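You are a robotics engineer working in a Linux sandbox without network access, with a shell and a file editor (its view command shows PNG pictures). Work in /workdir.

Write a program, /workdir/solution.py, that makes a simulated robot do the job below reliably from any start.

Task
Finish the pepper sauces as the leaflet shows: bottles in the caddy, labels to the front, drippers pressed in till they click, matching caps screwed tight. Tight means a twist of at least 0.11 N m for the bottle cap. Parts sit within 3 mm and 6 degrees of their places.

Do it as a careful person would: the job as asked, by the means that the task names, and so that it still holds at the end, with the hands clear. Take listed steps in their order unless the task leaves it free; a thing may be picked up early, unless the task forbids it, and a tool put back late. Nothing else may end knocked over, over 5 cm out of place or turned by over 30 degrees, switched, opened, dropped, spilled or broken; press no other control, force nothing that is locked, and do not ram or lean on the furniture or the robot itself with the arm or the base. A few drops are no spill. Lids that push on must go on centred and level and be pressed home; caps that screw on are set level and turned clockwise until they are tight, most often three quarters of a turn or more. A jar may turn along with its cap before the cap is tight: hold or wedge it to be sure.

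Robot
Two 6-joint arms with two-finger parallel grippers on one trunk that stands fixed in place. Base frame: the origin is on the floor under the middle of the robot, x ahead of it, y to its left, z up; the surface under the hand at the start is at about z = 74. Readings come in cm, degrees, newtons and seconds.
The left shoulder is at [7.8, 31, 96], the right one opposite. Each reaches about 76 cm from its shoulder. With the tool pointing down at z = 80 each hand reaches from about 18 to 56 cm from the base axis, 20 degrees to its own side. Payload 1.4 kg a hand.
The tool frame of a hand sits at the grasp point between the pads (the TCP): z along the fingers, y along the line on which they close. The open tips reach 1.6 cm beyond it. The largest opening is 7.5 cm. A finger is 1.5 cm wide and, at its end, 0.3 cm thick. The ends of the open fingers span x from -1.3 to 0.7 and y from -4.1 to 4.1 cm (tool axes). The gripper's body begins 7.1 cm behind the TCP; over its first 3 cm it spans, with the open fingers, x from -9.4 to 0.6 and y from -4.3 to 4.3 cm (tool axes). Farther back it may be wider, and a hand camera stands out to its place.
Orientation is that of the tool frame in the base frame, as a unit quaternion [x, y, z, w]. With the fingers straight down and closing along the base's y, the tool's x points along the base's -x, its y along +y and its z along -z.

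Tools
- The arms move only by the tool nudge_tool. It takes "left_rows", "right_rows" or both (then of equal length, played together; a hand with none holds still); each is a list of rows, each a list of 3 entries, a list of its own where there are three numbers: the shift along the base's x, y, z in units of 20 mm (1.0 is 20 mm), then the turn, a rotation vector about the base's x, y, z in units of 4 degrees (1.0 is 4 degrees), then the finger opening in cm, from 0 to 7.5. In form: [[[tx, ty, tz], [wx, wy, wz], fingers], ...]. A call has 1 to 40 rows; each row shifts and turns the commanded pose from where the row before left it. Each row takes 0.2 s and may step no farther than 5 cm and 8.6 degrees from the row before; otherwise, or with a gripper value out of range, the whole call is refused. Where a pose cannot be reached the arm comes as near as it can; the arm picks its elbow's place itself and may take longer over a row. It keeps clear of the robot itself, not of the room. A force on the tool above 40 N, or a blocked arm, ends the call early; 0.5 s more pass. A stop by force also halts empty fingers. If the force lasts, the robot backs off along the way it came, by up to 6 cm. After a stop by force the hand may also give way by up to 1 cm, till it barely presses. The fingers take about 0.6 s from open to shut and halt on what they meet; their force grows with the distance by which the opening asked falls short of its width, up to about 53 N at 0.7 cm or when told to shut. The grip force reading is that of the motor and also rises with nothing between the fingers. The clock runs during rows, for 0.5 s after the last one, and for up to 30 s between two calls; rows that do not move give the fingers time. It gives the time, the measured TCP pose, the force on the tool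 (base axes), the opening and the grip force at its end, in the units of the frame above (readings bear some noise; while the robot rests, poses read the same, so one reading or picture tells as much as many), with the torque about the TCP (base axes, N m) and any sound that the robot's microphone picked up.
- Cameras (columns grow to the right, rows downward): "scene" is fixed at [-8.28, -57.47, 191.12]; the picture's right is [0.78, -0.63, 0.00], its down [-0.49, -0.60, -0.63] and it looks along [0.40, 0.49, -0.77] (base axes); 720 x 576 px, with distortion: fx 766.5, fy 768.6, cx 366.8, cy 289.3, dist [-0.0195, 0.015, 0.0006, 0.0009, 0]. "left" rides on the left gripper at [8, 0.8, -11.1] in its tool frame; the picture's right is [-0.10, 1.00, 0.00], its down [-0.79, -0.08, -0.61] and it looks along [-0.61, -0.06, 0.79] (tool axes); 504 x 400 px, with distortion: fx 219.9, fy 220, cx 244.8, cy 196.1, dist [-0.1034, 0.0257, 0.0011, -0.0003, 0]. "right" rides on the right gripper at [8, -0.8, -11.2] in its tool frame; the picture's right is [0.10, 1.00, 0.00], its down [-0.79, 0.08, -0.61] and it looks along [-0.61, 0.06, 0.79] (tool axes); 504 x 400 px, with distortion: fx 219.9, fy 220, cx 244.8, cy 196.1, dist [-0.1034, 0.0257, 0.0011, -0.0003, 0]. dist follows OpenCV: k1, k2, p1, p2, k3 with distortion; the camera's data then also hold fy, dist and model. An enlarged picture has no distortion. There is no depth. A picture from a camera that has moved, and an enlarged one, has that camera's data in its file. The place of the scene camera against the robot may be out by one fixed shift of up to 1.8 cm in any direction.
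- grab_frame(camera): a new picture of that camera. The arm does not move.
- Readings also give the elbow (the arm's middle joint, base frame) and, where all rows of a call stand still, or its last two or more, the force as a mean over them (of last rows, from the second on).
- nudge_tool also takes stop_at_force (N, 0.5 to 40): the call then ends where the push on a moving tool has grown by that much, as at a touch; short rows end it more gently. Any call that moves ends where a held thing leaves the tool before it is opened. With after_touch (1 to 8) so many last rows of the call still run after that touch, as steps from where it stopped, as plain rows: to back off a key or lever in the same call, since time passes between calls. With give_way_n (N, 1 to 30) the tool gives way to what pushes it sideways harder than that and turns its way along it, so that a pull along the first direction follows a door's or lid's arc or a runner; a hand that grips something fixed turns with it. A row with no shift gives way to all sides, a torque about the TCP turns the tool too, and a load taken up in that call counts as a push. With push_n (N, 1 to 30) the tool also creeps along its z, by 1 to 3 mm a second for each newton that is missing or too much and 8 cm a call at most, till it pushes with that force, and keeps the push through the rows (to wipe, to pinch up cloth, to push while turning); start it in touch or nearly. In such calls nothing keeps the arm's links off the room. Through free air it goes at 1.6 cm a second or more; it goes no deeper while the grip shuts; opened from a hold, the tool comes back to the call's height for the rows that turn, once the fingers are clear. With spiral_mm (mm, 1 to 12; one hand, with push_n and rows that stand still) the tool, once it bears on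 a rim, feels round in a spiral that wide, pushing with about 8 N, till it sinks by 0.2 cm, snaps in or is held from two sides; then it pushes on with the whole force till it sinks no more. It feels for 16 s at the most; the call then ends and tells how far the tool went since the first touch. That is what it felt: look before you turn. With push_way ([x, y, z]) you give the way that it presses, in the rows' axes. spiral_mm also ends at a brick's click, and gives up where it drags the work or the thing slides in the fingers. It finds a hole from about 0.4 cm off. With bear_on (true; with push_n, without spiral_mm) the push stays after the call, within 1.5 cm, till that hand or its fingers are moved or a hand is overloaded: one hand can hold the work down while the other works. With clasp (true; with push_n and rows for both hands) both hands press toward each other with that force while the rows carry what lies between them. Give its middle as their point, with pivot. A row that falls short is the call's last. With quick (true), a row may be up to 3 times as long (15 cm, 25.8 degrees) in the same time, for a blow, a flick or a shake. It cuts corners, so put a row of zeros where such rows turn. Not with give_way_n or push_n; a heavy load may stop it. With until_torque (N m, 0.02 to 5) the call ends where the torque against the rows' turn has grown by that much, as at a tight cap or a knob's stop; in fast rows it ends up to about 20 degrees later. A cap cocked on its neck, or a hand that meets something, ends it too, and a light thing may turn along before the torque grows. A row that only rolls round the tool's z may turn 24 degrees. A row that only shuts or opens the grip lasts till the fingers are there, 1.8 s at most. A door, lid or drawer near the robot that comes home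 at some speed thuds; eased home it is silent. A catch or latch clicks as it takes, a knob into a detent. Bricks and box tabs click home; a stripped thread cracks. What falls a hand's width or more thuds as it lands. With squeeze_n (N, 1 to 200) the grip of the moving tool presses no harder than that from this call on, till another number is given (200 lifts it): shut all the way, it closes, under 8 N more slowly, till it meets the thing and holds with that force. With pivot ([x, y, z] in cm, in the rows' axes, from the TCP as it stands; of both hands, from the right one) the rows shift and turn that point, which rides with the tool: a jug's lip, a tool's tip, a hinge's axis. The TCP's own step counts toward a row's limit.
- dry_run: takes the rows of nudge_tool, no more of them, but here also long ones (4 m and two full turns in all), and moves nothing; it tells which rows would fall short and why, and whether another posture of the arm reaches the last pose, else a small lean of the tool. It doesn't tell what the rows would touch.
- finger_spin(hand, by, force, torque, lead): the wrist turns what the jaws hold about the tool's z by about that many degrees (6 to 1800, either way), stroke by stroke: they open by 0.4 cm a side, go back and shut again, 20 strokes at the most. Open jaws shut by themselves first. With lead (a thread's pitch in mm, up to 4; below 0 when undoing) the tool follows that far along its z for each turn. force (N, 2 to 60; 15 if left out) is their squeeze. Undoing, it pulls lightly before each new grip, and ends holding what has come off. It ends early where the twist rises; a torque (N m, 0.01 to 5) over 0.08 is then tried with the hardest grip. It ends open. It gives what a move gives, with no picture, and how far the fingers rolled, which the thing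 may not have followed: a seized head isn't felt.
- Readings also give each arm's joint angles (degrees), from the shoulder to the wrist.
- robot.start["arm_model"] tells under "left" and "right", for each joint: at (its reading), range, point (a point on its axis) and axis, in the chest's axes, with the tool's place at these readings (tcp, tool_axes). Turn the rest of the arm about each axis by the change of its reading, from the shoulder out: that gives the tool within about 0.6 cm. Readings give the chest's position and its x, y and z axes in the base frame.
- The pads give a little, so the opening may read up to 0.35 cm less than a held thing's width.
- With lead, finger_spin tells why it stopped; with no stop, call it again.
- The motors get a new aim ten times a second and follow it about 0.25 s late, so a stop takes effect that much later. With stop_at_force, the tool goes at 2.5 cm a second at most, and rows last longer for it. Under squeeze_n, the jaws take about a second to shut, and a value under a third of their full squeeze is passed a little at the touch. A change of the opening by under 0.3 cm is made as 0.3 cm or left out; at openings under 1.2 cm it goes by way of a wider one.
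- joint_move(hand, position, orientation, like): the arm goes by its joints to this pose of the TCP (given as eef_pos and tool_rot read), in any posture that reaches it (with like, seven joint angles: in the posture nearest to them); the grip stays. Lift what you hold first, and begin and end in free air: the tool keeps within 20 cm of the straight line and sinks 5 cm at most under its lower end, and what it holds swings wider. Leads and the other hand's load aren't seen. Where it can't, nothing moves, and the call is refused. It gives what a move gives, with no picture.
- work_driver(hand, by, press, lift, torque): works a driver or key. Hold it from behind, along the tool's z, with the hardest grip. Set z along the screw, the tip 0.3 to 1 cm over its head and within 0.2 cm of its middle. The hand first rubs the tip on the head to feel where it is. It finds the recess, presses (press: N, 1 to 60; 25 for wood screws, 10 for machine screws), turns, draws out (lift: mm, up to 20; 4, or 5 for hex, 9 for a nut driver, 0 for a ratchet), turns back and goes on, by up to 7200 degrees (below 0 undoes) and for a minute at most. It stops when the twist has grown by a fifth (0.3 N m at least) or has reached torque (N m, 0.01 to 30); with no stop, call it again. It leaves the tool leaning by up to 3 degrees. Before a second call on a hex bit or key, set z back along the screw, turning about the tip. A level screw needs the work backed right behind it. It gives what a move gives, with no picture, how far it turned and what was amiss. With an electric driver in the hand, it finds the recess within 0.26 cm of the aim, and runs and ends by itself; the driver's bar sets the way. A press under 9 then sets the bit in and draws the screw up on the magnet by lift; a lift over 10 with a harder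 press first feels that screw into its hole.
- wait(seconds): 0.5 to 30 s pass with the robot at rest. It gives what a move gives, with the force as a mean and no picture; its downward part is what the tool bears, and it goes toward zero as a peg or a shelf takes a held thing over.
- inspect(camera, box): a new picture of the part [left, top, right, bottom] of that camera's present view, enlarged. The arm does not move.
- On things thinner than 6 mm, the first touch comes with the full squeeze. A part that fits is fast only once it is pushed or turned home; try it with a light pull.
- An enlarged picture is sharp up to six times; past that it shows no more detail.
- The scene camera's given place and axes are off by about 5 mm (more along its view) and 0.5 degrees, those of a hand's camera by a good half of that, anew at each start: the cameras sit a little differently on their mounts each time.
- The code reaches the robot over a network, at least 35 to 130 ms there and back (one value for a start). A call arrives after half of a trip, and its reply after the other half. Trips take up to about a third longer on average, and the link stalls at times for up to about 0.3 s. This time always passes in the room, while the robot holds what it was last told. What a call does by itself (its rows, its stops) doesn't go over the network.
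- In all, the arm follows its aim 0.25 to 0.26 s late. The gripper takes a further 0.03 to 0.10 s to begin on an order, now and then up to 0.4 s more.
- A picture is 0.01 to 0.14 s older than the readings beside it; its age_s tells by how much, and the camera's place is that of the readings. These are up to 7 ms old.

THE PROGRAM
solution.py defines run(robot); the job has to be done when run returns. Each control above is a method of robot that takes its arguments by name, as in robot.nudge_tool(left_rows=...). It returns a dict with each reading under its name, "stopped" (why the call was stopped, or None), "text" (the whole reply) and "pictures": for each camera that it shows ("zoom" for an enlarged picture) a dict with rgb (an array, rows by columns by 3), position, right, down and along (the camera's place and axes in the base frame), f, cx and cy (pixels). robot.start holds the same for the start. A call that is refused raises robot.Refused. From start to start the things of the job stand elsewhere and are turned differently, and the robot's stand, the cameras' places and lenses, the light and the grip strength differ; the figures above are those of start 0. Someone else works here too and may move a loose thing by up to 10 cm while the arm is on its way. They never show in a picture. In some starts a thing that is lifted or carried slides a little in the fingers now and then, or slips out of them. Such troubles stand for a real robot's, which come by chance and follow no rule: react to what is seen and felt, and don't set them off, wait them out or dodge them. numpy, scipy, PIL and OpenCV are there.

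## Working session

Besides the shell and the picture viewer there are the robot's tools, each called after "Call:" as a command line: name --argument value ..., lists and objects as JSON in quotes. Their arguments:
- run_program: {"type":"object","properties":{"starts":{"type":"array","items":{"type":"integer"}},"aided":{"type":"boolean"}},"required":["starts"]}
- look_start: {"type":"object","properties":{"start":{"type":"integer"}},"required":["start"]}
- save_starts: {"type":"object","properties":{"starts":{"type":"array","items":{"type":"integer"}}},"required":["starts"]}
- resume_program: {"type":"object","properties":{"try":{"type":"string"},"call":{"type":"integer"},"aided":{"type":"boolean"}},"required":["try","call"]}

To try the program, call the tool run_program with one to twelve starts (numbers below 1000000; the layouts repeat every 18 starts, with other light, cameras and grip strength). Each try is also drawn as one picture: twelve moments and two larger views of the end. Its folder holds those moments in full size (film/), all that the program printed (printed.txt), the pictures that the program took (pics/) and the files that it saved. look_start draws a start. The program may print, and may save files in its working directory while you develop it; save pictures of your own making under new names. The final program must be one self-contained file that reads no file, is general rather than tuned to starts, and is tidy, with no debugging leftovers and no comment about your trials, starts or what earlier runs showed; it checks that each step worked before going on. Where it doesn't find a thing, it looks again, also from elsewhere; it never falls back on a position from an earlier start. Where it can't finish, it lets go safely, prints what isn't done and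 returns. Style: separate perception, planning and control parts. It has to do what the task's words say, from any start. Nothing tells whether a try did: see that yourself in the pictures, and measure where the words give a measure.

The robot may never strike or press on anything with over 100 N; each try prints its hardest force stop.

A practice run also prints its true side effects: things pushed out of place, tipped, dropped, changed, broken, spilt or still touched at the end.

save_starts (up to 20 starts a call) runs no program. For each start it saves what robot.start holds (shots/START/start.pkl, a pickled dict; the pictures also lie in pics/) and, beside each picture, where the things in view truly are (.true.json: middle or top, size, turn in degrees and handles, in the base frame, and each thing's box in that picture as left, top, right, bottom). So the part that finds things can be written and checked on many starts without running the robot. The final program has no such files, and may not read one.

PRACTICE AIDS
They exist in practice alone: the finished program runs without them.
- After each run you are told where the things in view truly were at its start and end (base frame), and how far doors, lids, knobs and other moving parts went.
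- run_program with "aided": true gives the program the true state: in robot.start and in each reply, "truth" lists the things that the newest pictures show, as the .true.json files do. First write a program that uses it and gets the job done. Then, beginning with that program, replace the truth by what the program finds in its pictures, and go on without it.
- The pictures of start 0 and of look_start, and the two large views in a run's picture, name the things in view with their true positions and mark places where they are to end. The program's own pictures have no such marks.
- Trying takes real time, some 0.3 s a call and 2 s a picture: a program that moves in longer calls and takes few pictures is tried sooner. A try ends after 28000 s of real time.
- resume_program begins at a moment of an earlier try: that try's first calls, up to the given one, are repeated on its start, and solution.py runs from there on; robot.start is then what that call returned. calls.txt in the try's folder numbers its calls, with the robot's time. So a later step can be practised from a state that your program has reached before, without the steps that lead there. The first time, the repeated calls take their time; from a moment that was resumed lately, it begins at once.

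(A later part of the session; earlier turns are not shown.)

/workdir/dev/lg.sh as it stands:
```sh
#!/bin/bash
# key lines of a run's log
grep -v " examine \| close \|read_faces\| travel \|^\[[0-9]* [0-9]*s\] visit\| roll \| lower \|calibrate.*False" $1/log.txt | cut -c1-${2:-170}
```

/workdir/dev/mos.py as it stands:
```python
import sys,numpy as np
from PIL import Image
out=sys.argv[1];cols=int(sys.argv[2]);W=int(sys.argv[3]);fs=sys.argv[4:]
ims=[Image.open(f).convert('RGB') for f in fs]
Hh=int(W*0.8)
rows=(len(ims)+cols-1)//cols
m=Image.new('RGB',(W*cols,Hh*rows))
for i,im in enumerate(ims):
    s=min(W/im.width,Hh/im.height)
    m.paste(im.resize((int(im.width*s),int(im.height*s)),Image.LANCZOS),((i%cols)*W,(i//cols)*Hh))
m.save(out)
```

Call:
run_program --starts '[132,133,134,135,136,137,138,139,140,141,142,143]' --aided true

```text
start 132: the program ran to its end; ended at 1528 s after 850 calls; force stops 0; side effects: none; picture: runs/037_start132/film.png
truly, at the start (base frame, cm): sauce caddy middle [35.2, 5.5, 76.0], turned -69.0 degrees; pepper sauce bottle middle [49.8, 19.5, 79.9], turned -41.0 degrees; pepper sauce bottle middle [37.6, 36.2, 79.9], turned -53.0 degrees; pepper sauce bottle middle [22.0, 11.9, 79.9], turned -103.0 degrees; dripper middle [20.6, -19.7, 76.0], turned -55.0 degrees; bottle cap middle [41.4, -31.2, 75.7], turned -146.0 degrees; dripper middle [23.5, -23.8, 76.0], turned -55.0 degrees; bottle cap middle [32.7, -23.2, 75.7], turned 95.0 degrees; dripper middle [26.4, -27.9, 76.0], turned -55.0 degrees; bottle cap middle [34.6, -14.4, 75.7], turned -95.0 degrees; dripper rest middle [23.5, -23.8, 74.8], turned -55.0 degrees; leaflet middle [66.6, -17.0, 87.3], turned 90.0 degrees; leaflet middle [65.0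, 28.6, 87.3], turned -92.0 degrees
truly, at the end (base frame, cm): sauce caddy middle [35.2, 5.5, 76.0], turned -69.0 degrees; pepper sauce bottle middle [32.5, 12.5, 80.9], turned -72.0 degrees; pepper sauce bottle middle [35.2, 5.5, 80.9], turned -72.0 degrees; pepper sauce bottle middle [37.9, -1.5, 80.9], turned -71.0 degrees; dripper middle [37.9, -1.5, 87.3], turned -73.0 degrees; bottle cap middle [32.5, 12.5, 87.3], turned -59.0 degrees; bottle cap middle [35.2, 5.5, 87.3], turned 144.0 degrees; bottle cap middle [37.9, -1.5, 87.3], turned -63.0 degrees; measuring cup middle [25.0, -56.0, 93.6], turned -90.0 degrees; dripper rest middle [24.7, -23.3, 74.8], turned -54.0 degrees; rice jar middle [36.5, -58.0, 99.2], turned -80.0 degrees; rice cooker heat dial middle [47.3, -65.0, 96.2], turned to 210.0 degrees (shut 210.0, open 0.0); leaflet middle [65.0, 28.6, 87.3], turned -92.0 degrees
truly, parts that move: rice cooker heat dial turns from 210 (shut) to 0 (open) degrees: 210 at the start, 210 to 210 on the way, 210 at the end
Starting over: the dripper rest is not where it was
The pepper sauces are finished.
wall 2289 cpu 147 fits 211

start 133: the program ran to its end; ended at 1683 s after 942 calls; force stops 0; side effects: none; picture: runs/037_start133/film.png
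truly, at the start (base frame, cm): sauce caddy middle [48.8, -4.9, 76.0], turned 22.0 degrees; pepper sauce bottle middle [55.1, 19.3, 79.9], turned 91.0 degrees; pepper sauce bottle middle [56.7, 27.0, 79.9], turned 74.0 degrees; pepper sauce bottle middle [39.6, 17.3, 79.9], turned -137.0 degrees; dripper middle [39.6, -17.8, 76.0], turned -87.0 degrees; bottle cap middle [55.2, -35.9, 75.7], turned -104.0 degrees; dripper middle [39.9, -22.8, 76.0], turned -87.0 degrees; bottle cap middle [59.1, -19.8, 75.7], turned -162.0 degrees; dripper middle [40.2, -27.8, 76.0], turned -87.0 degrees; bottle cap middle [61.0, -26.2, 75.7], turned -112.0 degrees; dripper rest middle [39.9, -22.8, 74.8], turned -87.0 degrees; rice jar middle [46.5, -63.0, 99.2], turned -80.0 degrees
truly, at the end (base frame, cm): sauce caddy middle [45.3, -6.4, 76.0], turned 14.0 degrees; pepper sauce bottle middle [38.0, -8.2, 80.9], turned 13.0 degrees; pepper sauce bottle middle [45.3, -6.4, 80.9], turned 11.0 degrees; pepper sauce bottle middle [52.5, -4.6, 80.9], turned 13.0 degrees; dripper middle [45.3, -6.4, 87.3], turned -120.0 degrees; bottle cap middle [38.0, -8.2, 87.3], turned -104.0 degrees; dripper middle [52.5, -4.6, 87.3], turned 179.0 degrees; bottle cap middle [45.3, -6.4, 87.3], turned 162.0 degrees; dripper middle [38.0, -8.2, 87.3], turned 178.0 degrees; bottle cap middle [52.5, -4.6, 87.3], turned -116.0 degrees; measuring cup middle [35.0, -61.0, 93.6], turned -90.0 degrees; dripper rest middle [39.8, -22.5, 74.8], turned -87.0 degrees; lid middle [46.5, -63.0, 107.7], turned -80.0 degrees; rice jar middle [46.5, -63.0, 99.2], turned -80.0 degrees
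Starting over: the green cap is not where it was
Starting over: the caddy has been moved
The pepper sauces are finished.
wall 2495 cpu 164 fits 232

start 134: the program ran to its end; ended at 1791 s after 947 calls; force stops 0; side effects: none; picture: runs/037_start134/film.png
truly, at the start (base frame, cm): sauce caddy middle [50.2, 0.5, 76.0], turned -101.0 degrees; pepper sauce bottle middle [56.3, 16.7, 79.9], turned -89.0 degrees; pepper sauce bottle middle [55.7, 36.1, 79.9], turned 172.0 degrees; pepper sauce bottle middle [36.4, 10.8, 79.9], turned 28.0 degrees; dripper middle [36.2, -23.2, 76.0], turned -84.0 degrees; bottle cap middle [50.9, -37.1, 75.7], turned -88.0 degrees; dripper middle [36.8, -28.2, 76.0], turned -84.0 degrees; bottle cap middle [56.1, -21.2, 75.7], turned 18.0 degrees; dripper middle [37.3, -33.1, 76.0], turned -84.0 degrees; bottle cap middle [66.8, -27.7, 75.7], turned -29.0 degrees; dripper rest middle [36.8, -28.2, 74.8], turned -84.0 degrees; measuring cup middle [40.0, -61.0, 93.6], turned -90.0 degrees; rice jar middle [51.5, -63.0, 99.2], turned -80.0 degrees
truly, at the end (base frame, cm): sauce caddy middle [51.1, 1.8, 76.0], turned -102.0 degrees; pepper sauce bottle middle [52.6, 9.1, 80.9], turned -103.0 degrees; pepper sauce bottle middle [51.0, 1.8, 80.9], turned -105.0 degrees; pepper sauce bottle middle [49.4, -5.6, 80.9], turned -102.0 degrees; bottle cap middle [52.6, 9.1, 87.3], turned 11.0 degrees; bottle cap middle [51.0, 1.8, 87.3], turned -28.0 degrees; bottle cap middle [49.4, -5.6, 87.3], turned -36.0 degrees; dripper rest middle [36.8, -28.4, 74.8], turned -86.0 degrees; measuring cup middle [40.0, -61.0, 93.6], turned -90.0 degrees; rice jar middle [51.5, -63.0, 99.2], turned -80.0 degrees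; lid middle [51.5, -63.0, 107.7], turned -80.0 degrees
The pepper sauces are finished.
wall 2719 cpu 180 fits 222

start 135: the program ran to its end; ended at 1661 s after 931 calls; force stops 2, the hardest at 40 N; side effects: none; picture: runs/037_start135/film.png
truly, at the start (base frame, cm): sauce caddy middle [45.4, -7.3, 76.0], turned -56.0 degrees; pepper sauce bottle middle [42.7, 15.9, 79.9], turned -74.0 degrees; pepper sauce bottle middle [51.7, 13.6, 79.9], turned -61.0 degrees; pepper sauce bottle middle [31.0, 5.3, 79.9], turned -94.0 degrees; dripper middle [35.7, -28.2, 76.0], turned -112.0 degrees; bottle cap middle [45.5, -43.9, 75.7], turned -105.0 degrees; dripper middle [33.8, -32.8, 76.0], turned -112.0 degrees; bottle cap middle [47.0, -26.7, 75.7], turned 11.0 degrees; dripper middle [31.9, -37.5, 76.0], turned -112.0 degrees; bottle cap middle [54.0, -33.2, 75.7], turned -89.0 degrees; dripper rest middle [33.8, -32.8, 74.8], turned -112.0 degrees; measuring cup middle [30.0, -66.0, 93.6], turned -90.0 degrees; rice jar middle [41.5, -68.0, 99.2], turned -80.0 degrees; lid middle [41.5, -68.0, 107.7], turned -80.0 degrees; leaflet middle [71.6, -27.0, 87.3], turned 90.0 degrees; leaflet middle [70.8, 20.9, 87.3], turned -96.0 degrees
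truly, at the end (base frame, cm): sauce caddy middle [45.3, -7.4, 76.0], turned -56.0 degrees; pepper sauce bottle middle [41.2, -1.1, 80.9], turned -59.0 degrees; pepper sauce bottle middle [45.3, -7.4, 80.9], turned -59.0 degrees; pepper sauce bottle middle [49.5, -13.6, 80.9], turned -59.0 degrees; bottle cap middle [41.2, -1.1, 87.3], turned -55.0 degrees; bottle cap middle [45.3, -7.4, 87.3], turned 62.0 degrees; bottle cap middle [49.5, -13.6, 87.3], turned -50.0 degrees; dripper rest middle [33.9, -33.3, 74.8], turned -110.0 degrees; measuring cup middle [30.0, -66.0, 93.6], turned -90.0 degrees; rice jar middle [41.5, -68.0, 99.2], turned -80.0 degrees; lid middle [41.5, -68.0, 107.7], turned -80.0 degrees
Starting over: the right arm was stopped: stopped in row 7 (right hand): the force on the tool passed its limi
The pepper sauces are finished.
wall 2481 cpu 171 fits 213

start 136: the program ran to its end; ended at 1554 s after 879 calls; force stops 0; side effects: none; picture: runs/037_start136/film.png
truly, at the start (base frame, cm): sauce caddy middle [38.6, 0.4, 76.0], turned -122.0 degrees; pepper sauce bottle middle [48.6, 16.8, 79.9], turned -62.0 degrees; pepper sauce bottle middle [41.7, 32.3, 79.9], turned -3.0 degrees; pepper sauce bottle middle [38.0, 19.3, 79.9], turned -22.0 degrees; dripper middle [33.6, -19.1, 76.0], turned -119.0 degrees; bottle cap middle [46.5, -32.9, 75.7], turned 74.0 degrees; dripper middle [31.2, -23.5, 76.0], turned -119.0 degrees; bottle cap middle [45.5, -21.2, 75.7], turned -55.0 degrees; dripper middle [28.7, -27.9, 76.0], turned -119.0 degrees; bottle cap middle [57.0, -24.6, 75.7], turned -92.0 degrees; dripper rest middle [31.2, -23.5, 74.8], turned -119.0 degrees; measuring cup middle [30.0, -61.0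, 93.6], turned -90.0 degrees; rice jar middle [41.5, -63.0, 99.2], turned -80.0 degrees; leaflet middle [71.6, -22.0, 87.3], turned 90.0 degrees; lid middle [41.5, -63.0, 107.7], turned -80.0 degrees
truly, at the end (base frame, cm): sauce caddy middle [38.6, 0.4, 76.0], turned -122.0 degrees; pepper sauce bottle middle [42.6, 6.7, 80.9], turned -126.0 degrees; pepper sauce bottle middle [38.6, 0.4, 80.9], turned -126.0 degrees; pepper sauce bottle middle [34.6, -6.0, 80.9], turned -125.0 degrees; dripper middle [38.6, 0.4, 87.3], turned -124.0 degrees; bottle cap middle [42.6, 6.7, 87.3], turned 115.0 degrees; dripper middle [42.6, 6.7, 87.3], turned -138.0 degrees; bottle cap middle [38.6, 0.4, 87.3], turned 9.0 degrees; dripper middle [34.6, -6.0, 87.3], turned -134.0 degrees; bottle cap middle [34.6, -6.0, 87.3], turned -51.0 degrees; dripper rest middle [31.9, -23.3, 74.8], turned -119.0 degrees; measuring cup middle [30.0, -61.0, 93.6], turned -90.0 degrees; rice jar middle [41.5, -63.0, 99.2], turned -80.0 degrees; lid middle [41.5, -63.0, 107.7], turned -80.0 degrees; leaflet middle [67.4, 28.7, 87.3], turned -83.0 degrees
Starting over: the caddy is not where it was
Starting over: the caddy has been moved
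The pepper sauces are finished.
wall 2464 cpu 172 fits 226

start 137: the program ran to its end; ended at 1634 s after 887 calls; force stops 0; side effects: none; picture: runs/037_start137/film.png
truly, at the start (base frame, cm): sauce caddy middle [50.3, -7.9, 76.0], turned -124.0 degrees; pepper sauce bottle middle [47.6, 14.1, 79.9], turned -55.0 degrees; pepper sauce bottle middle [43.3, 25.2, 79.9], turned -43.0 degrees; pepper sauce bottle middle [34.5, 7.0, 79.9], turned -58.0 degrees; dripper middle [41.6, -26.8, 76.0], turned -99.0 degrees; bottle cap middle [56.4, -43.3, 75.7], turned -8.0 degrees; dripper middle [40.8, -31.8, 76.0], turned -99.0 degrees; bottle cap middle [53.6, -24.3, 75.7], turned -94.0 degrees; dripper middle [40.0, -36.7, 76.0], turned -99.0 degrees; bottle cap middle [59.4, -25.7, 75.7], turned -94.0 degrees; dripper rest middle [40.8, -31.8, 74.8], turned -99.0 degrees; measuring cup middle [35.0, -66.0, 93.6], turned -90.0 degrees; rice jar middle [46.5, -68.0, 99.2], turned -80.0 degrees; lid middle [46.5, -68.0, 107.7], turned -80.0 degrees
truly, at the end (base frame, cm): sauce caddy middle [47.6, -16.1, 76.0], turned -115.0 degrees; pepper sauce bottle middle [50.7, -9.2, 80.9], turned -115.0 degrees; pepper sauce bottle middle [47.6, -16.1, 80.9], turned -118.0 degrees; pepper sauce bottle middle [44.4, -22.8, 80.9], turned -117.0 degrees; bottle cap middle [50.7, -9.2, 87.3], turned 103.0 degrees; bottle cap middle [47.6, -16.1, 87.3], turned -58.0 degrees; bottle cap middle [44.4, -22.8, 87.3], turned -63.0 degrees; dripper rest middle [43.9, -34.6, 74.8], turned -128.0 degrees; measuring cup middle [35.0, -66.0, 93.6], turned -90.0 degrees; rice jar middle [46.5, -68.0, 99.2], turned -80.0 degrees; lid middle [46.5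, -68.0, 107.7], turned -80.0 degrees
Starting over: the caddy is not where it was
Starting over: the caddy is not back in its place
Not done: put the caddy back
wall 2420 cpu 159 fits 212

start 138: the program ran to its end; ended at 2715 s after 1142 calls; force stops 0; side effects: none; picture: runs/037_start138/film.png
truly, at the start (base frame, cm): sauce caddy middle [46.6, -5.2, 76.0], turned -117.0 degrees; pepper sauce bottle middle [47.9, 16.6, 79.9], turned -90.0 degrees; pepper sauce bottle middle [49.5, 23.1, 79.9], turned 61.0 degrees; pepper sauce bottle middle [32.8, 9.7, 79.9], turned 41.0 degrees; dripper middle [32.1, -16.7, 76.0], turned -127.0 degrees; bottle cap middle [43.0, -44.3, 75.7], turned -55.0 degrees; dripper middle [29.1, -20.7, 76.0], turned -127.0 degrees; bottle cap middle [42.0, -27.5, 75.7], turned -4.0 degrees; dripper middle [26.1, -24.8, 76.0], turned -127.0 degrees; bottle cap middle [49.4, -25.2, 75.7], turned -93.0 degrees; dripper rest middle [29.1, -20.7, 74.8], turned -127.0 degrees; leaflet middle [71.6, -27.0, 87.3], turned 90.0 degrees
truly, at the end (base frame, cm): sauce caddy middle [49.0, -3.3, 76.0], turned -106.0 degrees; pepper sauce bottle middle [51.0, 4.0, 80.9], turned -107.0 degrees; pepper sauce bottle middle [49.0, -3.3, 80.9], turned -109.0 degrees; pepper sauce bottle middle [46.8, -10.5, 80.9], turned -107.0 degrees; bottle cap middle [51.0, 4.0, 87.3], turned -53.0 degrees; bottle cap middle [49.0, -3.3, 87.3], turned -97.0 degrees; bottle cap middle [46.8, -10.5, 87.3], turned -162.0 degrees; dripper rest middle [29.1, -20.8, 74.8], turned -129.0 degrees; measuring cup middle [30.0, -66.0, 93.6], turned -90.0 degrees; rice jar middle [41.5, -68.0, 99.2], turned -80.0 degrees
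Starting over: the left arm was stopped: stopped in row 30 (left hand): the arm was blocked; the commanded pos
Starting over: the yellow bottle sticks in its pocket
Starting over: the yellow cap has been moved
The pepper sauces are finished.
wall 3861 cpu 209 fits 247

start 139: the program ran to its end; ended at 662 s after 314 calls; force stops 4, the hardest at 43 N; side effects: none; picture: runs/037_start139/film.png
truly, at the start (base frame, cm): sauce caddy middle [39.3, 2.7, 76.0], turned -105.0 degrees; pepper sauce bottle middle [45.4, 22.7, 79.9], turned -55.0 degrees; pepper sauce bottle middle [45.4, 29.8, 79.9], turned 30.0 degrees; pepper sauce bottle middle [31.8, 22.5, 79.9], turned -76.0 degrees; dripper middle [34.8, -20.4, 76.0], turned -99.0 degrees; bottle cap middle [43.6, -32.8, 75.7], turned -32.0 degrees; dripper middle [34.1, -25.3, 76.0], turned -99.0 degrees; bottle cap middle [56.2, -9.0, 75.7], turned -93.0 degrees; dripper middle [33.3, -30.3, 76.0], turned -99.0 degrees; bottle cap middle [50.6, -16.8, 75.7], turned -156.0 degrees; measuring cup middle [30.0, -56.0, 93.6], turned -90.0 degrees; rice jar middle [41.5, -58.0, 99.2], turned -80.0 degrees; lid middle [41.5, -58.0, 107.7], turned -80.0 degrees; rice cooker heat dial middle [52.3, -65.0, 96.2], turned to 210.0 degrees (shut 210.0, open 0.0); dripper rest middle [34.1, -25.3, 74.8], turned -99.0 degrees; leaflet middle [65.9, 31.7, 87.3], turned -98.0 degrees
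truly, at the end (base frame, cm): sauce caddy middle [41.8, -6.0, 76.0], turned -74.0 degrees; pepper sauce bottle middle [39.8, 1.2, 80.9], turned -74.0 degrees; pepper sauce bottle middle [41.9, -6.0, 80.9], turned -74.0 degrees; pepper sauce bottle middle [32.3, 6.6, 76.0], turned -84.0 degrees; dripper middle [34.8, -20.4, 76.0], turned -99.0 degrees; bottle cap middle [43.6, -32.8, 75.7], turned -32.0 degrees; dripper middle [34.1, -25.3, 76.0], turned -99.0 degrees; bottle cap middle [56.2, -9.0, 75.7], turned -93.0 degrees; dripper middle [33.3, -30.3, 76.0], turned -99.0 degrees; bottle cap middle [50.7, -16.7, 75.7], turned -157.0 degrees; measuring cup middle [30.0, -56.0, 93.6], turned -90.0 degrees; dripper rest middle [34.1, -25.3, 74.8], turned -99.0 degrees; rice jar middle [41.5, -58.0, 99.2], turned -80.0 degrees; lid middle [41.5, -58.0, 107.7], turned -80.0 degrees; rice cooker heat dial middle [52.3, -65.0, 96.2], turned to 210.0 degrees (shut 210.0, open 0.0); leaflet middle [65.9, 31.7, 87.3], turned -98.0 degrees
truly, parts that move: rice cooker heat dial turns from 210 (shut) to 0 (open) degrees: 210 at the start, 210 to 210 on the way, 210 at the end
Starting over: the caddy has been moved
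Starting over: the red bottle has shifted in the hand
Starting over: the left hand has met something
Starting over: the left arm was stopped: stopped in row 10 (left hand): the held thing left the tool; the comm
Starting over: the caddy is not where it was
wall 986 cpu 173 fits 95

start 140: the program ran to its end; ended at 1761 s after 968 calls; force stops 0; side effects: none; picture: runs/037_start140/film.png
truly, at the start (base frame, cm): sauce caddy middle [47.1, 9.3, 76.0], turned -56.0 degrees; pepper sauce bottle middle [59.4, 31.4, 79.9], turned -96.0 degrees; pepper sauce bottle middle [40.6, 37.1, 79.9], turned -21.0 degrees; pepper sauce bottle middle [39.4, 29.3, 79.9], turned -78.0 degrees; dripper middle [48.1, -12.5, 76.0], turned -96.0 degrees; bottle cap middle [58.9, -25.7, 75.7], turned -108.0 degrees; dripper middle [47.6, -17.5, 76.0], turned -96.0 degrees; bottle cap middle [54.3, -9.4, 75.7], turned -92.0 degrees; dripper middle [47.1, -22.4, 76.0], turned -96.0 degrees; bottle cap middle [66.2, -9.0, 75.7], turned 75.0 degrees; measuring cup middle [40.0, -51.0, 93.6], turned -90.0 degrees; rice jar middle [51.5, -53.0, 99.2], turned -80.0 degrees; lid middle [51.5, -53.0, 107.7], turned -80.0 degrees; rice cooker heat dial middle [62.3, -60.0, 96.2], turned to 210.0 degrees (shut 210.0, open 0.0); dripper rest middle [47.6, -17.5, 74.8], turned -96.0 degrees
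truly, at the end (base frame, cm): sauce caddy middle [49.4, 7.1, 76.0], turned -58.0 degrees; pepper sauce bottle middle [45.3, 13.5, 80.9], turned -58.0 degrees; pepper sauce bottle middle [49.3, 7.1, 80.9], turned -61.0 degrees; pepper sauce bottle middle [53.3, 0.7, 80.9], turned -59.0 degrees; dripper middle [53.3, 0.7, 87.3], turned 75.0 degrees; bottle cap middle [45.3, 13.5, 87.3], turned -80.0 degrees; dripper middle [49.3, 7.1, 87.3], turned -135.0 degrees; bottle cap middle [49.3, 7.1, 87.3], turned -65.0 degrees; bottle cap middle [53.3, 0.7, 87.3], turned 155.0 degrees; measuring cup middle [40.0, -51.0, 93.6], turned -90.0 degrees; lid middle [51.5, -53.0, 107.7], turned -80.0 degrees; rice jar middle [51.5, -53.0, 99.2], turned -80.0 degrees; dripper rest middle [47.9, -17.4, 74.8], turned -96.0 degrees
truly, parts that move: rice cooker heat dial turns from 210 (shut) to 0 (open) degrees: 210 at the start, 210 to 210 on the way, 210 at the end
The pepper sauces are finished.
wall 2615 cpu 159 fits 215

start 141: the program ran to its end; ended at 1909 s after 1271 calls; force stops 0; side effects: none; picture: runs/037_start141/film.png
truly, at the start (base frame, cm): sauce caddy middle [36.1, 10.9, 76.0], turned -23.0 degrees; pepper sauce bottle middle [34.1, 26.6, 79.9], turned -77.0 degrees; pepper sauce bottle middle [39.3, 50.8, 79.9], turned -65.0 degrees; pepper sauce bottle middle [40.6, 39.2, 79.9], turned -122.0 degrees; dripper middle [32.3, -5.4, 76.0], turned -110.0 degrees; bottle cap middle [38.8, -21.7, 75.7], turned -96.0 degrees; dripper middle [30.6, -10.1, 76.0], turned -110.0 degrees; bottle cap middle [39.5, -5.8, 75.7], turned -93.0 degrees; dripper middle [28.9, -14.8, 76.0], turned -110.0 degrees; bottle cap middle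 [42.3, -12.5, 75.7], turned -126.0 degrees; dripper rest middle [30.6, -10.1, 74.8], turned -110.0 degrees; measuring cup middle [25.0, -46.0, 93.6], turned -90.0 degrees; leaflet middle [62.2, 42.0, 87.3], turned -89.0 degrees; leaflet middle [66.6, -7.0, 87.3], turned 90.0 degrees
truly, at the end (base frame, cm): sauce caddy middle [35.5, 10.2, 76.0], turned -24.0 degrees; pepper sauce bottle middle [28.7, 13.3, 80.9], turned -25.0 degrees; pepper sauce bottle middle [35.5, 10.3, 80.9], turned -24.0 degrees; pepper sauce bottle middle [42.3, 7.1, 80.9], turned -25.0 degrees; dripper middle [32.4, -5.0, 76.0], turned -112.0 degrees; bottle cap middle [38.8, -21.7, 75.7], turned -96.0 degrees; dripper middle [30.5, -9.7, 76.0], turned -112.0 degrees; bottle cap middle [39.5, -5.8, 75.7], turned -93.0 degrees; dripper middle [42.7, 23.6, 75.3], turned -67.0 degrees; bottle cap middle [42.3, -12.5, 75.7], turned -126.0 degrees; measuring cup middle [25.0, -46.0, 93.6], turned -90.0 degrees; rice jar middle [36.5, -48.0, 99.2], turned -80.0 degrees; lid middle [36.5, -48.0, 107.7], turned -80.0 degrees; rice cooker heat dial middle [47.3, -55.0, 96.2], turned to 210.0 degrees (shut 210.0, open 0.0); dripper rest middle [30.5, -9.7, 74.8], turned -112.0 degrees; rice cooker middle [60.3, -55.0, 100.5], turned -90.0 degrees
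truly, parts that move: rice cooker heat dial turns from 210 (shut) to 0 (open) degrees: 210 at the start, 210 to 210 on the way, 210 at the end
Starting over: the dripper did not click
Not done: press a dripper into the green bottle; press a dripper into the yellow bottle; press a dripper into 
wall 3496 cpu 271 fits 408

start 142: the program ran to its end; ended at 1487 s after 793 calls; force stops 0; side effects: none; picture: runs/037_start142/film.png
truly, at the start (base frame, cm): sauce caddy middle [32.9, -1.3, 76.0], turned -83.0 degrees; pepper sauce bottle middle [44.8, 16.2, 79.9], turned 134.0 degrees; pepper sauce bottle middle [43.4, 32.8, 79.9], turned -161.0 degrees; pepper sauce bottle middle [23.2, 14.4, 79.9], turned -98.0 degrees; dripper middle [26.9, -20.2, 76.0], turned -75.0 degrees; bottle cap middle [50.7, -29.3, 75.7], turned -90.0 degrees; dripper middle [28.2, -25.0, 76.0], turned -75.0 degrees; bottle cap middle [50.1, -16.6, 75.7], turned -84.0 degrees; dripper middle [29.5, -29.8, 76.0], turned -75.0 degrees; bottle cap middle [38.0, -32.9, 75.7], turned -113.0 degrees; dripper rest middle [28.2, -25.0, 74.8], turned -75.0 degrees; measuring cup middle [25.0, -61.0, 93.6], turned -90.0 degrees; leaflet middle [66.6, -22.0, 87.3], turned 90.0 degrees; rice jar middle [36.5, -63.0, 99.2], turned -80.0 degrees; lid middle [36.5, -63.0, 107.7], turned -80.0 degrees
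truly, at the end (base frame, cm): sauce caddy middle [32.9, -1.3, 76.0], turned -83.0 degrees; pepper sauce bottle middle [31.9, 6.2, 80.9], turned -86.0 degrees; pepper sauce bottle middle [32.9, -1.3, 80.9], turned -86.0 degrees; pepper sauce bottle middle [33.8, -8.7, 80.9], turned -86.0 degrees; dripper middle [32.9, -1.3, 87.3], turned -145.0 degrees; bottle cap middle [31.9, 6.2, 87.3], turned -26.0 degrees; dripper middle [31.9, 6.2, 87.3], turned 153.0 degrees; bottle cap middle [32.9, -1.3, 87.3], turned -44.0 degrees; dripper middle [33.8, -8.7, 87.3], turned -144.0 degrees; bottle cap middle [33.8, -8.7, 87.3], turned -71.0 degrees; dripper rest middle [29.4, -24.6, 74.8], turned -73.0 degrees; measuring cup middle [25.0, -61.0, 93.6], turned -90.0 degrees; rice jar middle [36.5, -63.0, 99.2], turned -80.0 degrees; lid middle [36.5, -63.0, 107.7], turned -80.0 degrees; leaflet middle [65.6, 26.9, 87.3], turned -90.0 degrees
truly, parts that move: rice cooker heat dial turns from 210 (shut) to 0 (open) degrees: 210 at the start, 210 to 210 on the way, 210 at the end
The pepper sauces are finished.
wall 2318 cpu 172 fits 208

start 143: the program ran to its end; ended at 1722 s after 899 calls; force stops 0; side effects: none; picture: runs/037_start143/film.png
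truly, at the start (base frame, cm): sauce caddy middle [47.1, -5.1, 76.0], turned -62.0 degrees; pepper sauce bottle middle [54.5, 13.9, 79.9], turned -77.0 degrees; pepper sauce bottle middle [38.6, 35.8, 79.9], turned 133.0 degrees; pepper sauce bottle middle [31.8, 19.8, 79.9], turned -85.0 degrees; dripper middle [37.4, -24.4, 76.0], turned -112.0 degrees; bottle cap middle [58.2, -25.5, 75.7], turned -89.0 degrees; dripper middle [35.5, -29.0, 76.0], turned -112.0 degrees; bottle cap middle [49.3, -22.3, 75.7], turned 162.0 degrees; dripper middle [33.6, -33.6, 76.0], turned -112.0 degrees; bottle cap middle [54.5, -30.7, 75.7], turned -77.0 degrees; dripper rest middle [35.5, -29.0, 74.8], turned -112.0 degrees
truly, at the end (base frame, cm): sauce caddy middle [44.8, -5.3, 76.0], turned -72.0 degrees; pepper sauce bottle middle [42.4, 1.8, 80.9], turned -74.0 degrees; pepper sauce bottle middle [44.8, -5.3, 80.9], turned -74.0 degrees; pepper sauce bottle middle [47.1, -12.4, 80.9], turned -75.0 degrees; bottle cap middle [42.4, 1.8, 87.3], turned -35.0 degrees; bottle cap middle [44.8, -5.3, 87.3], turned -172.0 degrees; bottle cap middle [47.1, -12.4, 87.3], turned 33.0 degrees; dripper rest middle [35.6, -29.1, 74.8], turned -110.0 degrees; measuring cup middle [35.0, -61.0, 93.6], turned -90.0 degrees; rice jar middle [46.5, -63.0, 99.2], turned -80.0 degrees; lid middle [46.5, -63.0, 107.7], turned -80.0 degrees
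The pepper sauces are finished.
wall 2571 cpu 157 fits 217
```

```bash
cd /workdir; grep -n "RECOVER\|PRINT" runs/037_start139/log.txt | cut -c1-250 | head -30; dev/lg.sh runs/037_start139 200 | awk -F'[][ ]' '$2>=150 && $2<=260' | head -70
```

```text
94:[77 213] PRINT Starting over: the caddy has been moved
95:[77 213] RECOVER the caddy has been moved ['attempt:2157', 'set_bottle:2039', 'insert:2006', 'look:1749']
101:[82 247] PRINT Starting over: the red bottle has shifted in the hand
102:[82 247] RECOVER the red bottle has shifted in the hand ['attempt:2157', 'set_bottle:2038', 'fetch:1890', 'bring_caddy_near:1942', 'empty_hands:1884', 'put_down:1872', 'feel_load:1851']
108:[87 282] PRINT Starting over: the red bottle has shifted in the hand
109:[87 282] RECOVER the red bottle has shifted in the hand ['attempt:2157', 'set_bottle:2038', 'fetch:1890', 'bring_caddy_near:1942', 'empty_hands:1884', 'put_down:1872', 'feel_load:1851']
115:[92 320] PRINT Starting over: the red bottle has shifted in the hand
116:[92 320] RECOVER the red bottle has shifted in the hand ['attempt:2157', 'set_bottle:2038', 'fetch:1890', 'bring_caddy_near:1942', 'empty_hands:1884', 'put_down:1872', 'feel_load:1851']
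122:[97 357] PRINT Starting over: the red bottle has shifted in the hand
123:[97 357] RECOVER the red bottle has shifted in the hand ['attempt:2157', 'set_bottle:2038', 'fetch:1890', 'bring_caddy_near:1942', 'empty_hands:1884', 'put_down:1872', 'feel_load:1851']
129:[102 390] PRINT Starting over: the red bottle has shifted in the hand
130:[102 390] RECOVER the red bottle has shifted in the hand ['attempt:2157', 'set_bottle:2038', 'fetch:1890', 'bring_caddy_near:1942', 'empty_hands:1884', 'put_down:1872', 'feel_load:1851']
137:[108 436] PRINT Starting over: the left hand has met something
138:[108 436] RECOVER the left hand has met something ['attempt:2157', 'set_bottle:2038', 'fetch:1889', 'empty_hands:1884', 'put_down:1874', 'reach:1562']
145:[115 485] PRINT Starting over: the left arm was stopped: stopped in row 10 (left hand): the held thing left the tool; the commanded pose is now the measured one
146:[115 485] RECOVER the left arm was stopped: stopped in row 10 (left hand): the held thing left the tool; the commanded pose is now the measured one ['attempt:2157', 'set_bottle:2038', 'fetch:1889', 'empty_hands:1884', 'put_down:1874', 'reach:1563
187:[160 598] PRINT Starting over: the caddy is not where it was
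188:[160 598] RECOVER the caddy is not where it was ['attempt:2157', 'set_bottle:2039', 'insert:2006', 'look:1746']
195:[165 616] PRINT Starting over: a pose is out of the left arm's reach
196:[165 616] RECOVER a pose is out of the left arm's reach ['attempt:2157', 'set_bottle:2039', 'insert:2007', '_hover:2286', 'hover:1991', 'reach:1561', 'line:1512', 'run:1499']
221:[193 704] PRINT Starting over: the left hand has met something
222:[193 704] RECOVER the left hand has met something ['attempt:2157', 'set_bottle:2039', 'insert:2007', '_hover:2286', 'hover:1991', 'reach:1562']
306:[289 947] PRINT Starting over: the red bottle stands elsewhere than planned for
307:[289 947] RECOVER the red bottle stands elsewhere than planned for ['attempt:2157', 'set_bottle:2038', 'fetch:1902', 'pick:1840', 'approach:1825']
309:[291 951] PRINT Starting over: the red bottle cannot be grasped
310:[291 951] RECOVER the red bottle cannot be grasped ['attempt:2157', 'set_bottle:2038', 'fetch:1901']
312:[293 954] PRINT Starting over: the red bottle cannot be grasped
313:[293 954] RECOVER the red bottle cannot be grasped ['attempt:2157', 'set_bottle:2038', 'fetch:1901']
315:[295 958] PRINT Starting over: the red bottle cannot be grasped
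316:[295 958] RECOVER the red bottle cannot be grasped ['attempt:2157', 'set_bottle:2038', 'fetch:1901']
[156 574]     grip (0, 30) -> 4.00 at [46.5 31.2 80.7] h25 t8
[158 582] insert left caddy  
[160 598] PRINT Starting over: the caddy is not where it was
[160 598] RECOVER the caddy is not where it was ['attempt:2157', 'set_bottle:2039', 'insert:2006', 'look:1746']
[163 610]     reply stopped in row 7 (left hand): the force on the tool passed its limit a [] force [-7.2  9.4  1.2] width 3.98
[163 610] set_bottle yellow
[163 610] insert left caddy  
[165 616] PRINT Starting over: a pose is out of the left arm's reach
[165 616] RECOVER a pose is out of the left arm's reach ['attempt:2157', 'set_bottle:2039', 'insert:2007', '_hover:2286', 'hover:1991', 'reach:1561', 'line:1512', 'run:1499']
[167 624]     reply stopped in row 6 (left hand): the force on the tool passed its limit a [] force [ 0.5 -0.2 -2.5] width 3.98
[167 624] set_bottle yellow
[167 624] put_down left caddy 
[167 630]     stopover L0 [26.27 -8.95 74.  ] 0 short 0
[174 657]     grip (6.6,) -> 6.58 at [26.5 -8.8 81.3] h-0 t10
[175 659] read_front yellow bottle
[175 660]     grasp 0.0 left [26.4 -8.9 81.2] h-0 t15
[175 660] pick left yellow bottle 
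[188 678]     grip (0, 30) -> 3.98 at [26.6 -8.6 80.8] h-1 t14
[190 689] insert left caddy  
[193 704]     reply stopped in row 4 (left hand): the force on the tool passed its limit a [] force [-0.5  0.6  1.8] width 3.98
[193 704] PRINT Starting over: the left hand has met something
[193 704] RECOVER the left hand has met something ['attempt:2157', 'set_bottle:2039', 'insert:2007', '_hover:2286', 'hover:1991', 'reach:1562']
[195 709]     reply stopped in row 6 (left hand): the force on the tool passed its limit a [] force [ 0.  -1.4  2.7] width 3.98
[195 709] set_bottle yellow
[195 709] insert left caddy  
[203 729]     HOVER yellow bottle h1.60 False calls 6 at entry [0.33 0.55] z 2.12 tilt 3.7
[209 743]     HOVER yellow bottle h1.00 False calls 6 at entry [0.61 0.33] z 0.90 tilt 0.8
[219 762]     HOVER yellow bottle h0.60 False calls 10 at entry [0.06 0.11] z 0.88 tilt 0.7
[223 769]     HOVER yellow bottle h0.60 True calls 4 at entry [ 0.04 -0.01] z 0.83 tilt 0.3
[230 782]     SINK yellow bottle want 1.93 got 2.13 calls 7 F [-2.4  1.7 -2.4]
[233 788]     ENTERED yellow bottle True [-0.05  0.1   1.76] tilt 1.9
[236 797]     grip (5.4,) -> 5.38 at [41.4 -8.  82. ] h-77 t19
[238 801] check_seated yellow bottle left
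[239 802] set_bottle green
[239 802] read_front green bottle
[239 803]     grasp 0.0 left [46.2 22.5 81.2] h-58 t15
[239 803] pick left green bottle 
[250 826]     grip (0, 30) -> 4.00 at [45.9 22.5 80.7] h-57 t14
[252 831] insert left caddy  
[258 857]     HOVER green bottle h1.60 False calls 4 at entry [0.04 0.18] z 1.60 tilt 0.6
```

View /workdir/runs/037_start139/film.png

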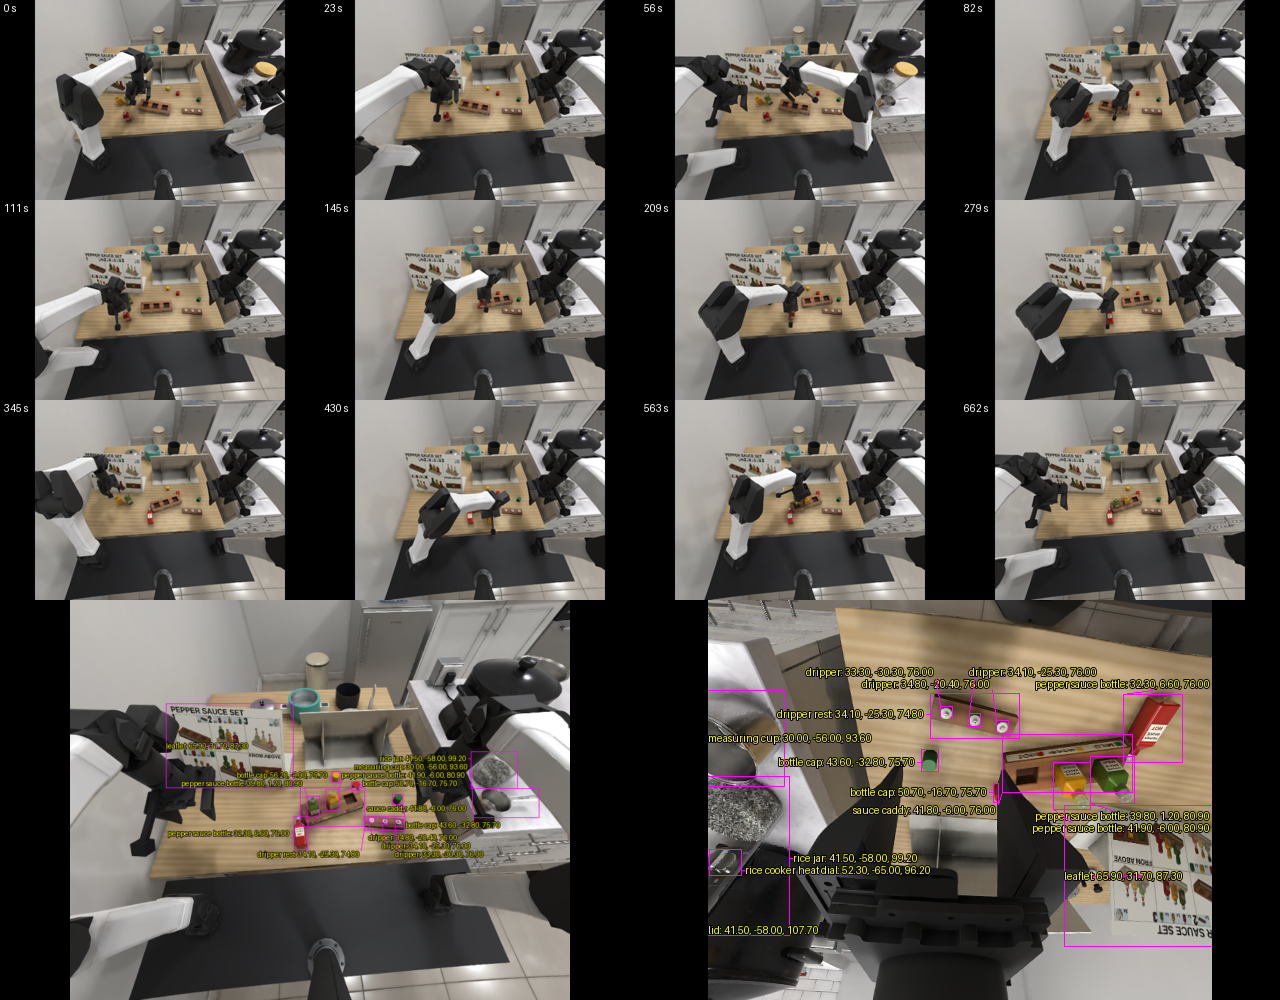

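```bash
cd /workdir; awk -F'[][ ]' '$2>=66 && $2<=116' runs/037_start139/log.txt | grep -v RECOVER | cut -c1-215 | head -64; ls runs/037_start139/v*.jpg | xargs -n1 basename | tr '\n' ' '
```

```text
[66 170]   v30 examine l red bottle r0.6 sc 0.91 sh 0.85 n 228 at [32.57 22.52 73.52] moved [0.01 0.06 0.03] yaw 11.1 tilt 0.9 err [ 0.8  7.1  4.6  0.4  0.8 -1.2]
[66 170]     read_faces [0. 0. 0. 4.]
[69 176]   v31 examine l red bottle r0.6 sc 0.94 sh 0.81 n 213 at [32.59 22.66 73.86] moved [-0.04  0.08  0.12] yaw 10.6 tilt 0.1 err [ 1.1  6.9  4.6  0.4  0.8 -1. ]
[69 176]     read_faces [0. 0. 0. 5.]
[71 181]     grip (0, 30) -> 3.98 at [32.7 22.7 80.7] h11 t16
[73 188]   v32 close red bottle held True sh 0.64 n 130 moved [ 0.04  0.18 -0.12] turn [ 1.1  1.2 -0.1] tilt 1.9 local [1.87 0.03 6.67]
[73 188] insert left caddy  
[74 200]     travel l [38.3 -7.8 87.3] h-2 t17 miss [ 0.29 -2.5   0.56]
[75 202]   v33 examine l caddy r3.0 sc 0.02 sh 0.43 n 196 at [38.96  0.54 74.62] moved [0.22 0.87 0.53] yaw 87.2 tilt 1.9 err [ 1.1  7.   4.6  0.4  0.8 -0.9]
[76 208]   v34 examine l caddy r11.0 sc 0.67 sh 0.65 n 170 at [ 43.21 -14.02  73.46] moved [  4.47 -13.7   -0.64] yaw 93.2 tilt 3.4 err [ 1.1  7.   4.6  0.4  0.8 -0.9]
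[77 213]   v35 examine l caddy r0.6 sc 0.98 sh 0.99 n 549 at [ 42.41 -17.09  74.35] moved [-0.8  -3.07  0.9 ] yaw 92.5 tilt 0.6 err [ 1.1  7.   4.6  0.4  0.8 -0.9]
[77 213]     read_faces [0. 6.]
[77 213] PRINT Starting over: the caddy has been moved
[80 221] set_bottle red
[80 221] put_down left
[80 232]     stopover L0 [32.27  3.05 74.  ] 0 short 0
[81 242]     travel l [32.2  3.1 83.4] h1 t17 miss [ 0.28  1.06 -0.55]
[82 247]   v36 close red bottle held False sh 0.43 n 78 moved [1.33 0.63 0.32] turn [-0.  -8.8  0.5] tilt 9.4 local [1.87 0.03 6.67]
[82 247] PRINT Starting over: the red bottle has shifted in the hand
[85 255] set_bottle red
[85 255] put_down left
[85 270]     stopover L0 [32.27  3.05 74.  ] 0 short 0
[86 277]     travel l [32.2  3.1 83.4] h1 t17 miss [-0.19  0.65 -0.51]
[87 282]   v37 close red bottle held False sh 0.43 n 83 moved [-0.22  0.71  0.05] turn [ 0.3  0.9 -0.3] tilt 0.7 local [1.87 0.03 6.67]
[87 282] PRINT Starting over: the red bottle has shifted in the hand
[90 290] set_bottle red
[90 290] put_down left
[90 306]     stopover L0 [32.27  3.05 74.  ] 0 short 0
[91 314]     travel l [32.2  3.1 83.4] h1 t17 miss [ 0.29 -0.09 -0.43]
[92 320]   v38 close red bottle held False sh 0.44 n 98 moved [-0.27  0.71 -0.25] turn [ 0.   0.4 -0.3] tilt 0.7 local [1.87 0.03 6.67]
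[92 320] PRINT Starting over: the red bottle has shifted in the hand
[95 328] set_bottle red
[95 328] put_down left
[95 343]     stopover L0 [32.27  3.05 74.  ] 0 short 0
[96 352]     travel l [32.2  3.1 83.4] h1 t17 miss [ 0.49 -0.45 -0.38]
[97 357]   v39 close red bottle held False sh 0.43 n 83 moved [-0.26  0.66  0.14] turn [ 0.1 -0.   0.1] tilt 1.4 local [1.87 0.03 6.67]
[97 357] PRINT Starting over: the red bottle has shifted in the hand
[100 366] set_bottle red
[100 366] put_down left
[100 376]     stopover L0 [32.27  3.05 74.  ] 0 short 0
[101 384]     travel l [32.2  3.1 83.4] h1 t17 miss [ 0.2  -0.42 -0.42]
[102 390]   v40 close red bottle held False sh 0.43 n 95 moved [-0.24  0.63 -0.25] turn [-0.7  0.3 -0.2] tilt 0.3 local [1.87 0.03 6.67]
[102 390] PRINT Starting over: the red bottle has shifted in the hand
[105 399] set_bottle yellow
[105 399] put_down left
[105 411]     stopover L0 [32.27  3.05 74.  ] 0 short 0
[106 420]     travel l [32.2  3.1 83.4] h1 t17 miss [ 0.19 -0.1  -0.39]
[107 429]   v41 close red bottle held True sh 0.46 n 82 moved [-1.57  0.72  0.62] turn [-0.8 15.7  0.2] tilt 15.2 local [3.19 0.78 5.63]
[108 436]     reply stopped in row 7 (left hand): the arm was blocked; the commanded pose  [] force [-0.3  0.   3.3] width 3.8
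[108 436] PRINT Starting over: the left hand has met something
[111 442] set_bottle yellow
[111 442] put_down left
[111 456]     stopover L0 [35.27  6.05 74.  ] 0 short 0
[112 466]     travel l [35.   5.3 83. ] h1 t32 miss [-0.15  0.12 -0.89]
[113 476]   v42 close red bottle held True sh 0.46 n 71 moved [ 0.17 -0.25 -0.05] turn [ 0.5 -1.2 -0.1] tilt 2.8 local [3.08 0.53 5.76]
[115 485]     reply stopped in row 10 (left hand): the held thing left the tool; the comma [] force [0.1 0.2 0. ] width 0.0
[115 485] PRINT Starting over: the left arm was stopped: stopped in row 10 (left hand): the held thing left the tool; the commanded pose is now the measured one
v0026.jpg v0027.jpg v0028.jpg v0029.jpg v0030.jpg v0031.jpg v0032.jpg v0033.jpg v0034.jpg v0035.jpg v0036.jpg v0037.jpg v0038.jpg v0039.jpg v0040.jpg v0041.jpg v0042.jpg v0047.jpg v0048.jpg v0049.jpg v0050.jpg v0051.jpg v0052.jpg v0053.jpg v0054.jpg v0055.jpg v0056.jpg v0057.jpg v0058.jpg v0059.jpg v0060.jpg v0061.jpg v0062.jpg v0063.jpg v0086.jpg v0087.jpg v0088.jpg v0089.jpg v0090.jpg v0091.jpg v0092.jpg v0093.jpg v0094.jpg v0095.jpg 
```

```bash
cd /workdir/runs/037_start139; python3 ../../dev/mos.py /tmp/m.png 4 420 v0031.jpg v0032.jpg v0033.jpg v0036.jpg v0037.jpg v0040.jpg v0041.jpg v0042.jpg; grep -n "calibrate" log.txt | head -5; awk -F'[][ ]' '$2>=55 && $2<=66' log.txt | cut -c1-200 | head -20
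```

```text
4:[3 6]     calibrate left False [0. 0. 0.]
5:[4 7]     calibrate right True [-0.44  0.09  0.24]
7:[6 8]     calibrate left True [-0.02  0.04  0.66]
[57 139]     grip (0, 25) -> 3.34 at [37.8 -2.6 77.8] h-18 t21
[60 146]     grip (5.5,) -> 5.54 at [38.7 -4.  77.5] h-2 t20
[62 156]   v28 examine l caddy r3.0 sc 1.00 sh 0.89 n 426 at [38.7  -0.4  74.16] moved [-0.08 -0.28  0.04] yaw 87.6 tilt 0.4 err [ 0.8  7.5  4.6  0.4  0.8 -1.3]
[62 156]     read_faces [0. 5.]
[62 156] read_front red bottle
[62 157]     grasp 0.0 left [32.5 21.8 81. ] h10 t15
[62 157] pick left red bottle 
[63 162]     travel l [30.2 21.5 89.7] h10 t15 miss [ 0.08 -0.01  0.12]
[64 165]   v29 examine l red bottle r3.0 sc 0.97 sh 0.91 n 174 at [32.4  22.58 73.27] moved [-0.07  0.74 -0.96] yaw 10.9 tilt 1.1 err [ 0.9  7.4  4.5  0.4  0.9 -1.4]
[64 165]     read_faces [0. 0. 0. 3.]
[66 170]   v30 examine l red bottle r0.6 sc 0.91 sh 0.85 n 228 at [32.57 22.52 73.52] moved [0.01 0.06 0.03] yaw 11.1 tilt 0.9 err [ 0.8  7.1  4.6  0.4  0.8 -1.2]
[66 170]     read_faces [0. 0. 0. 4.]
```

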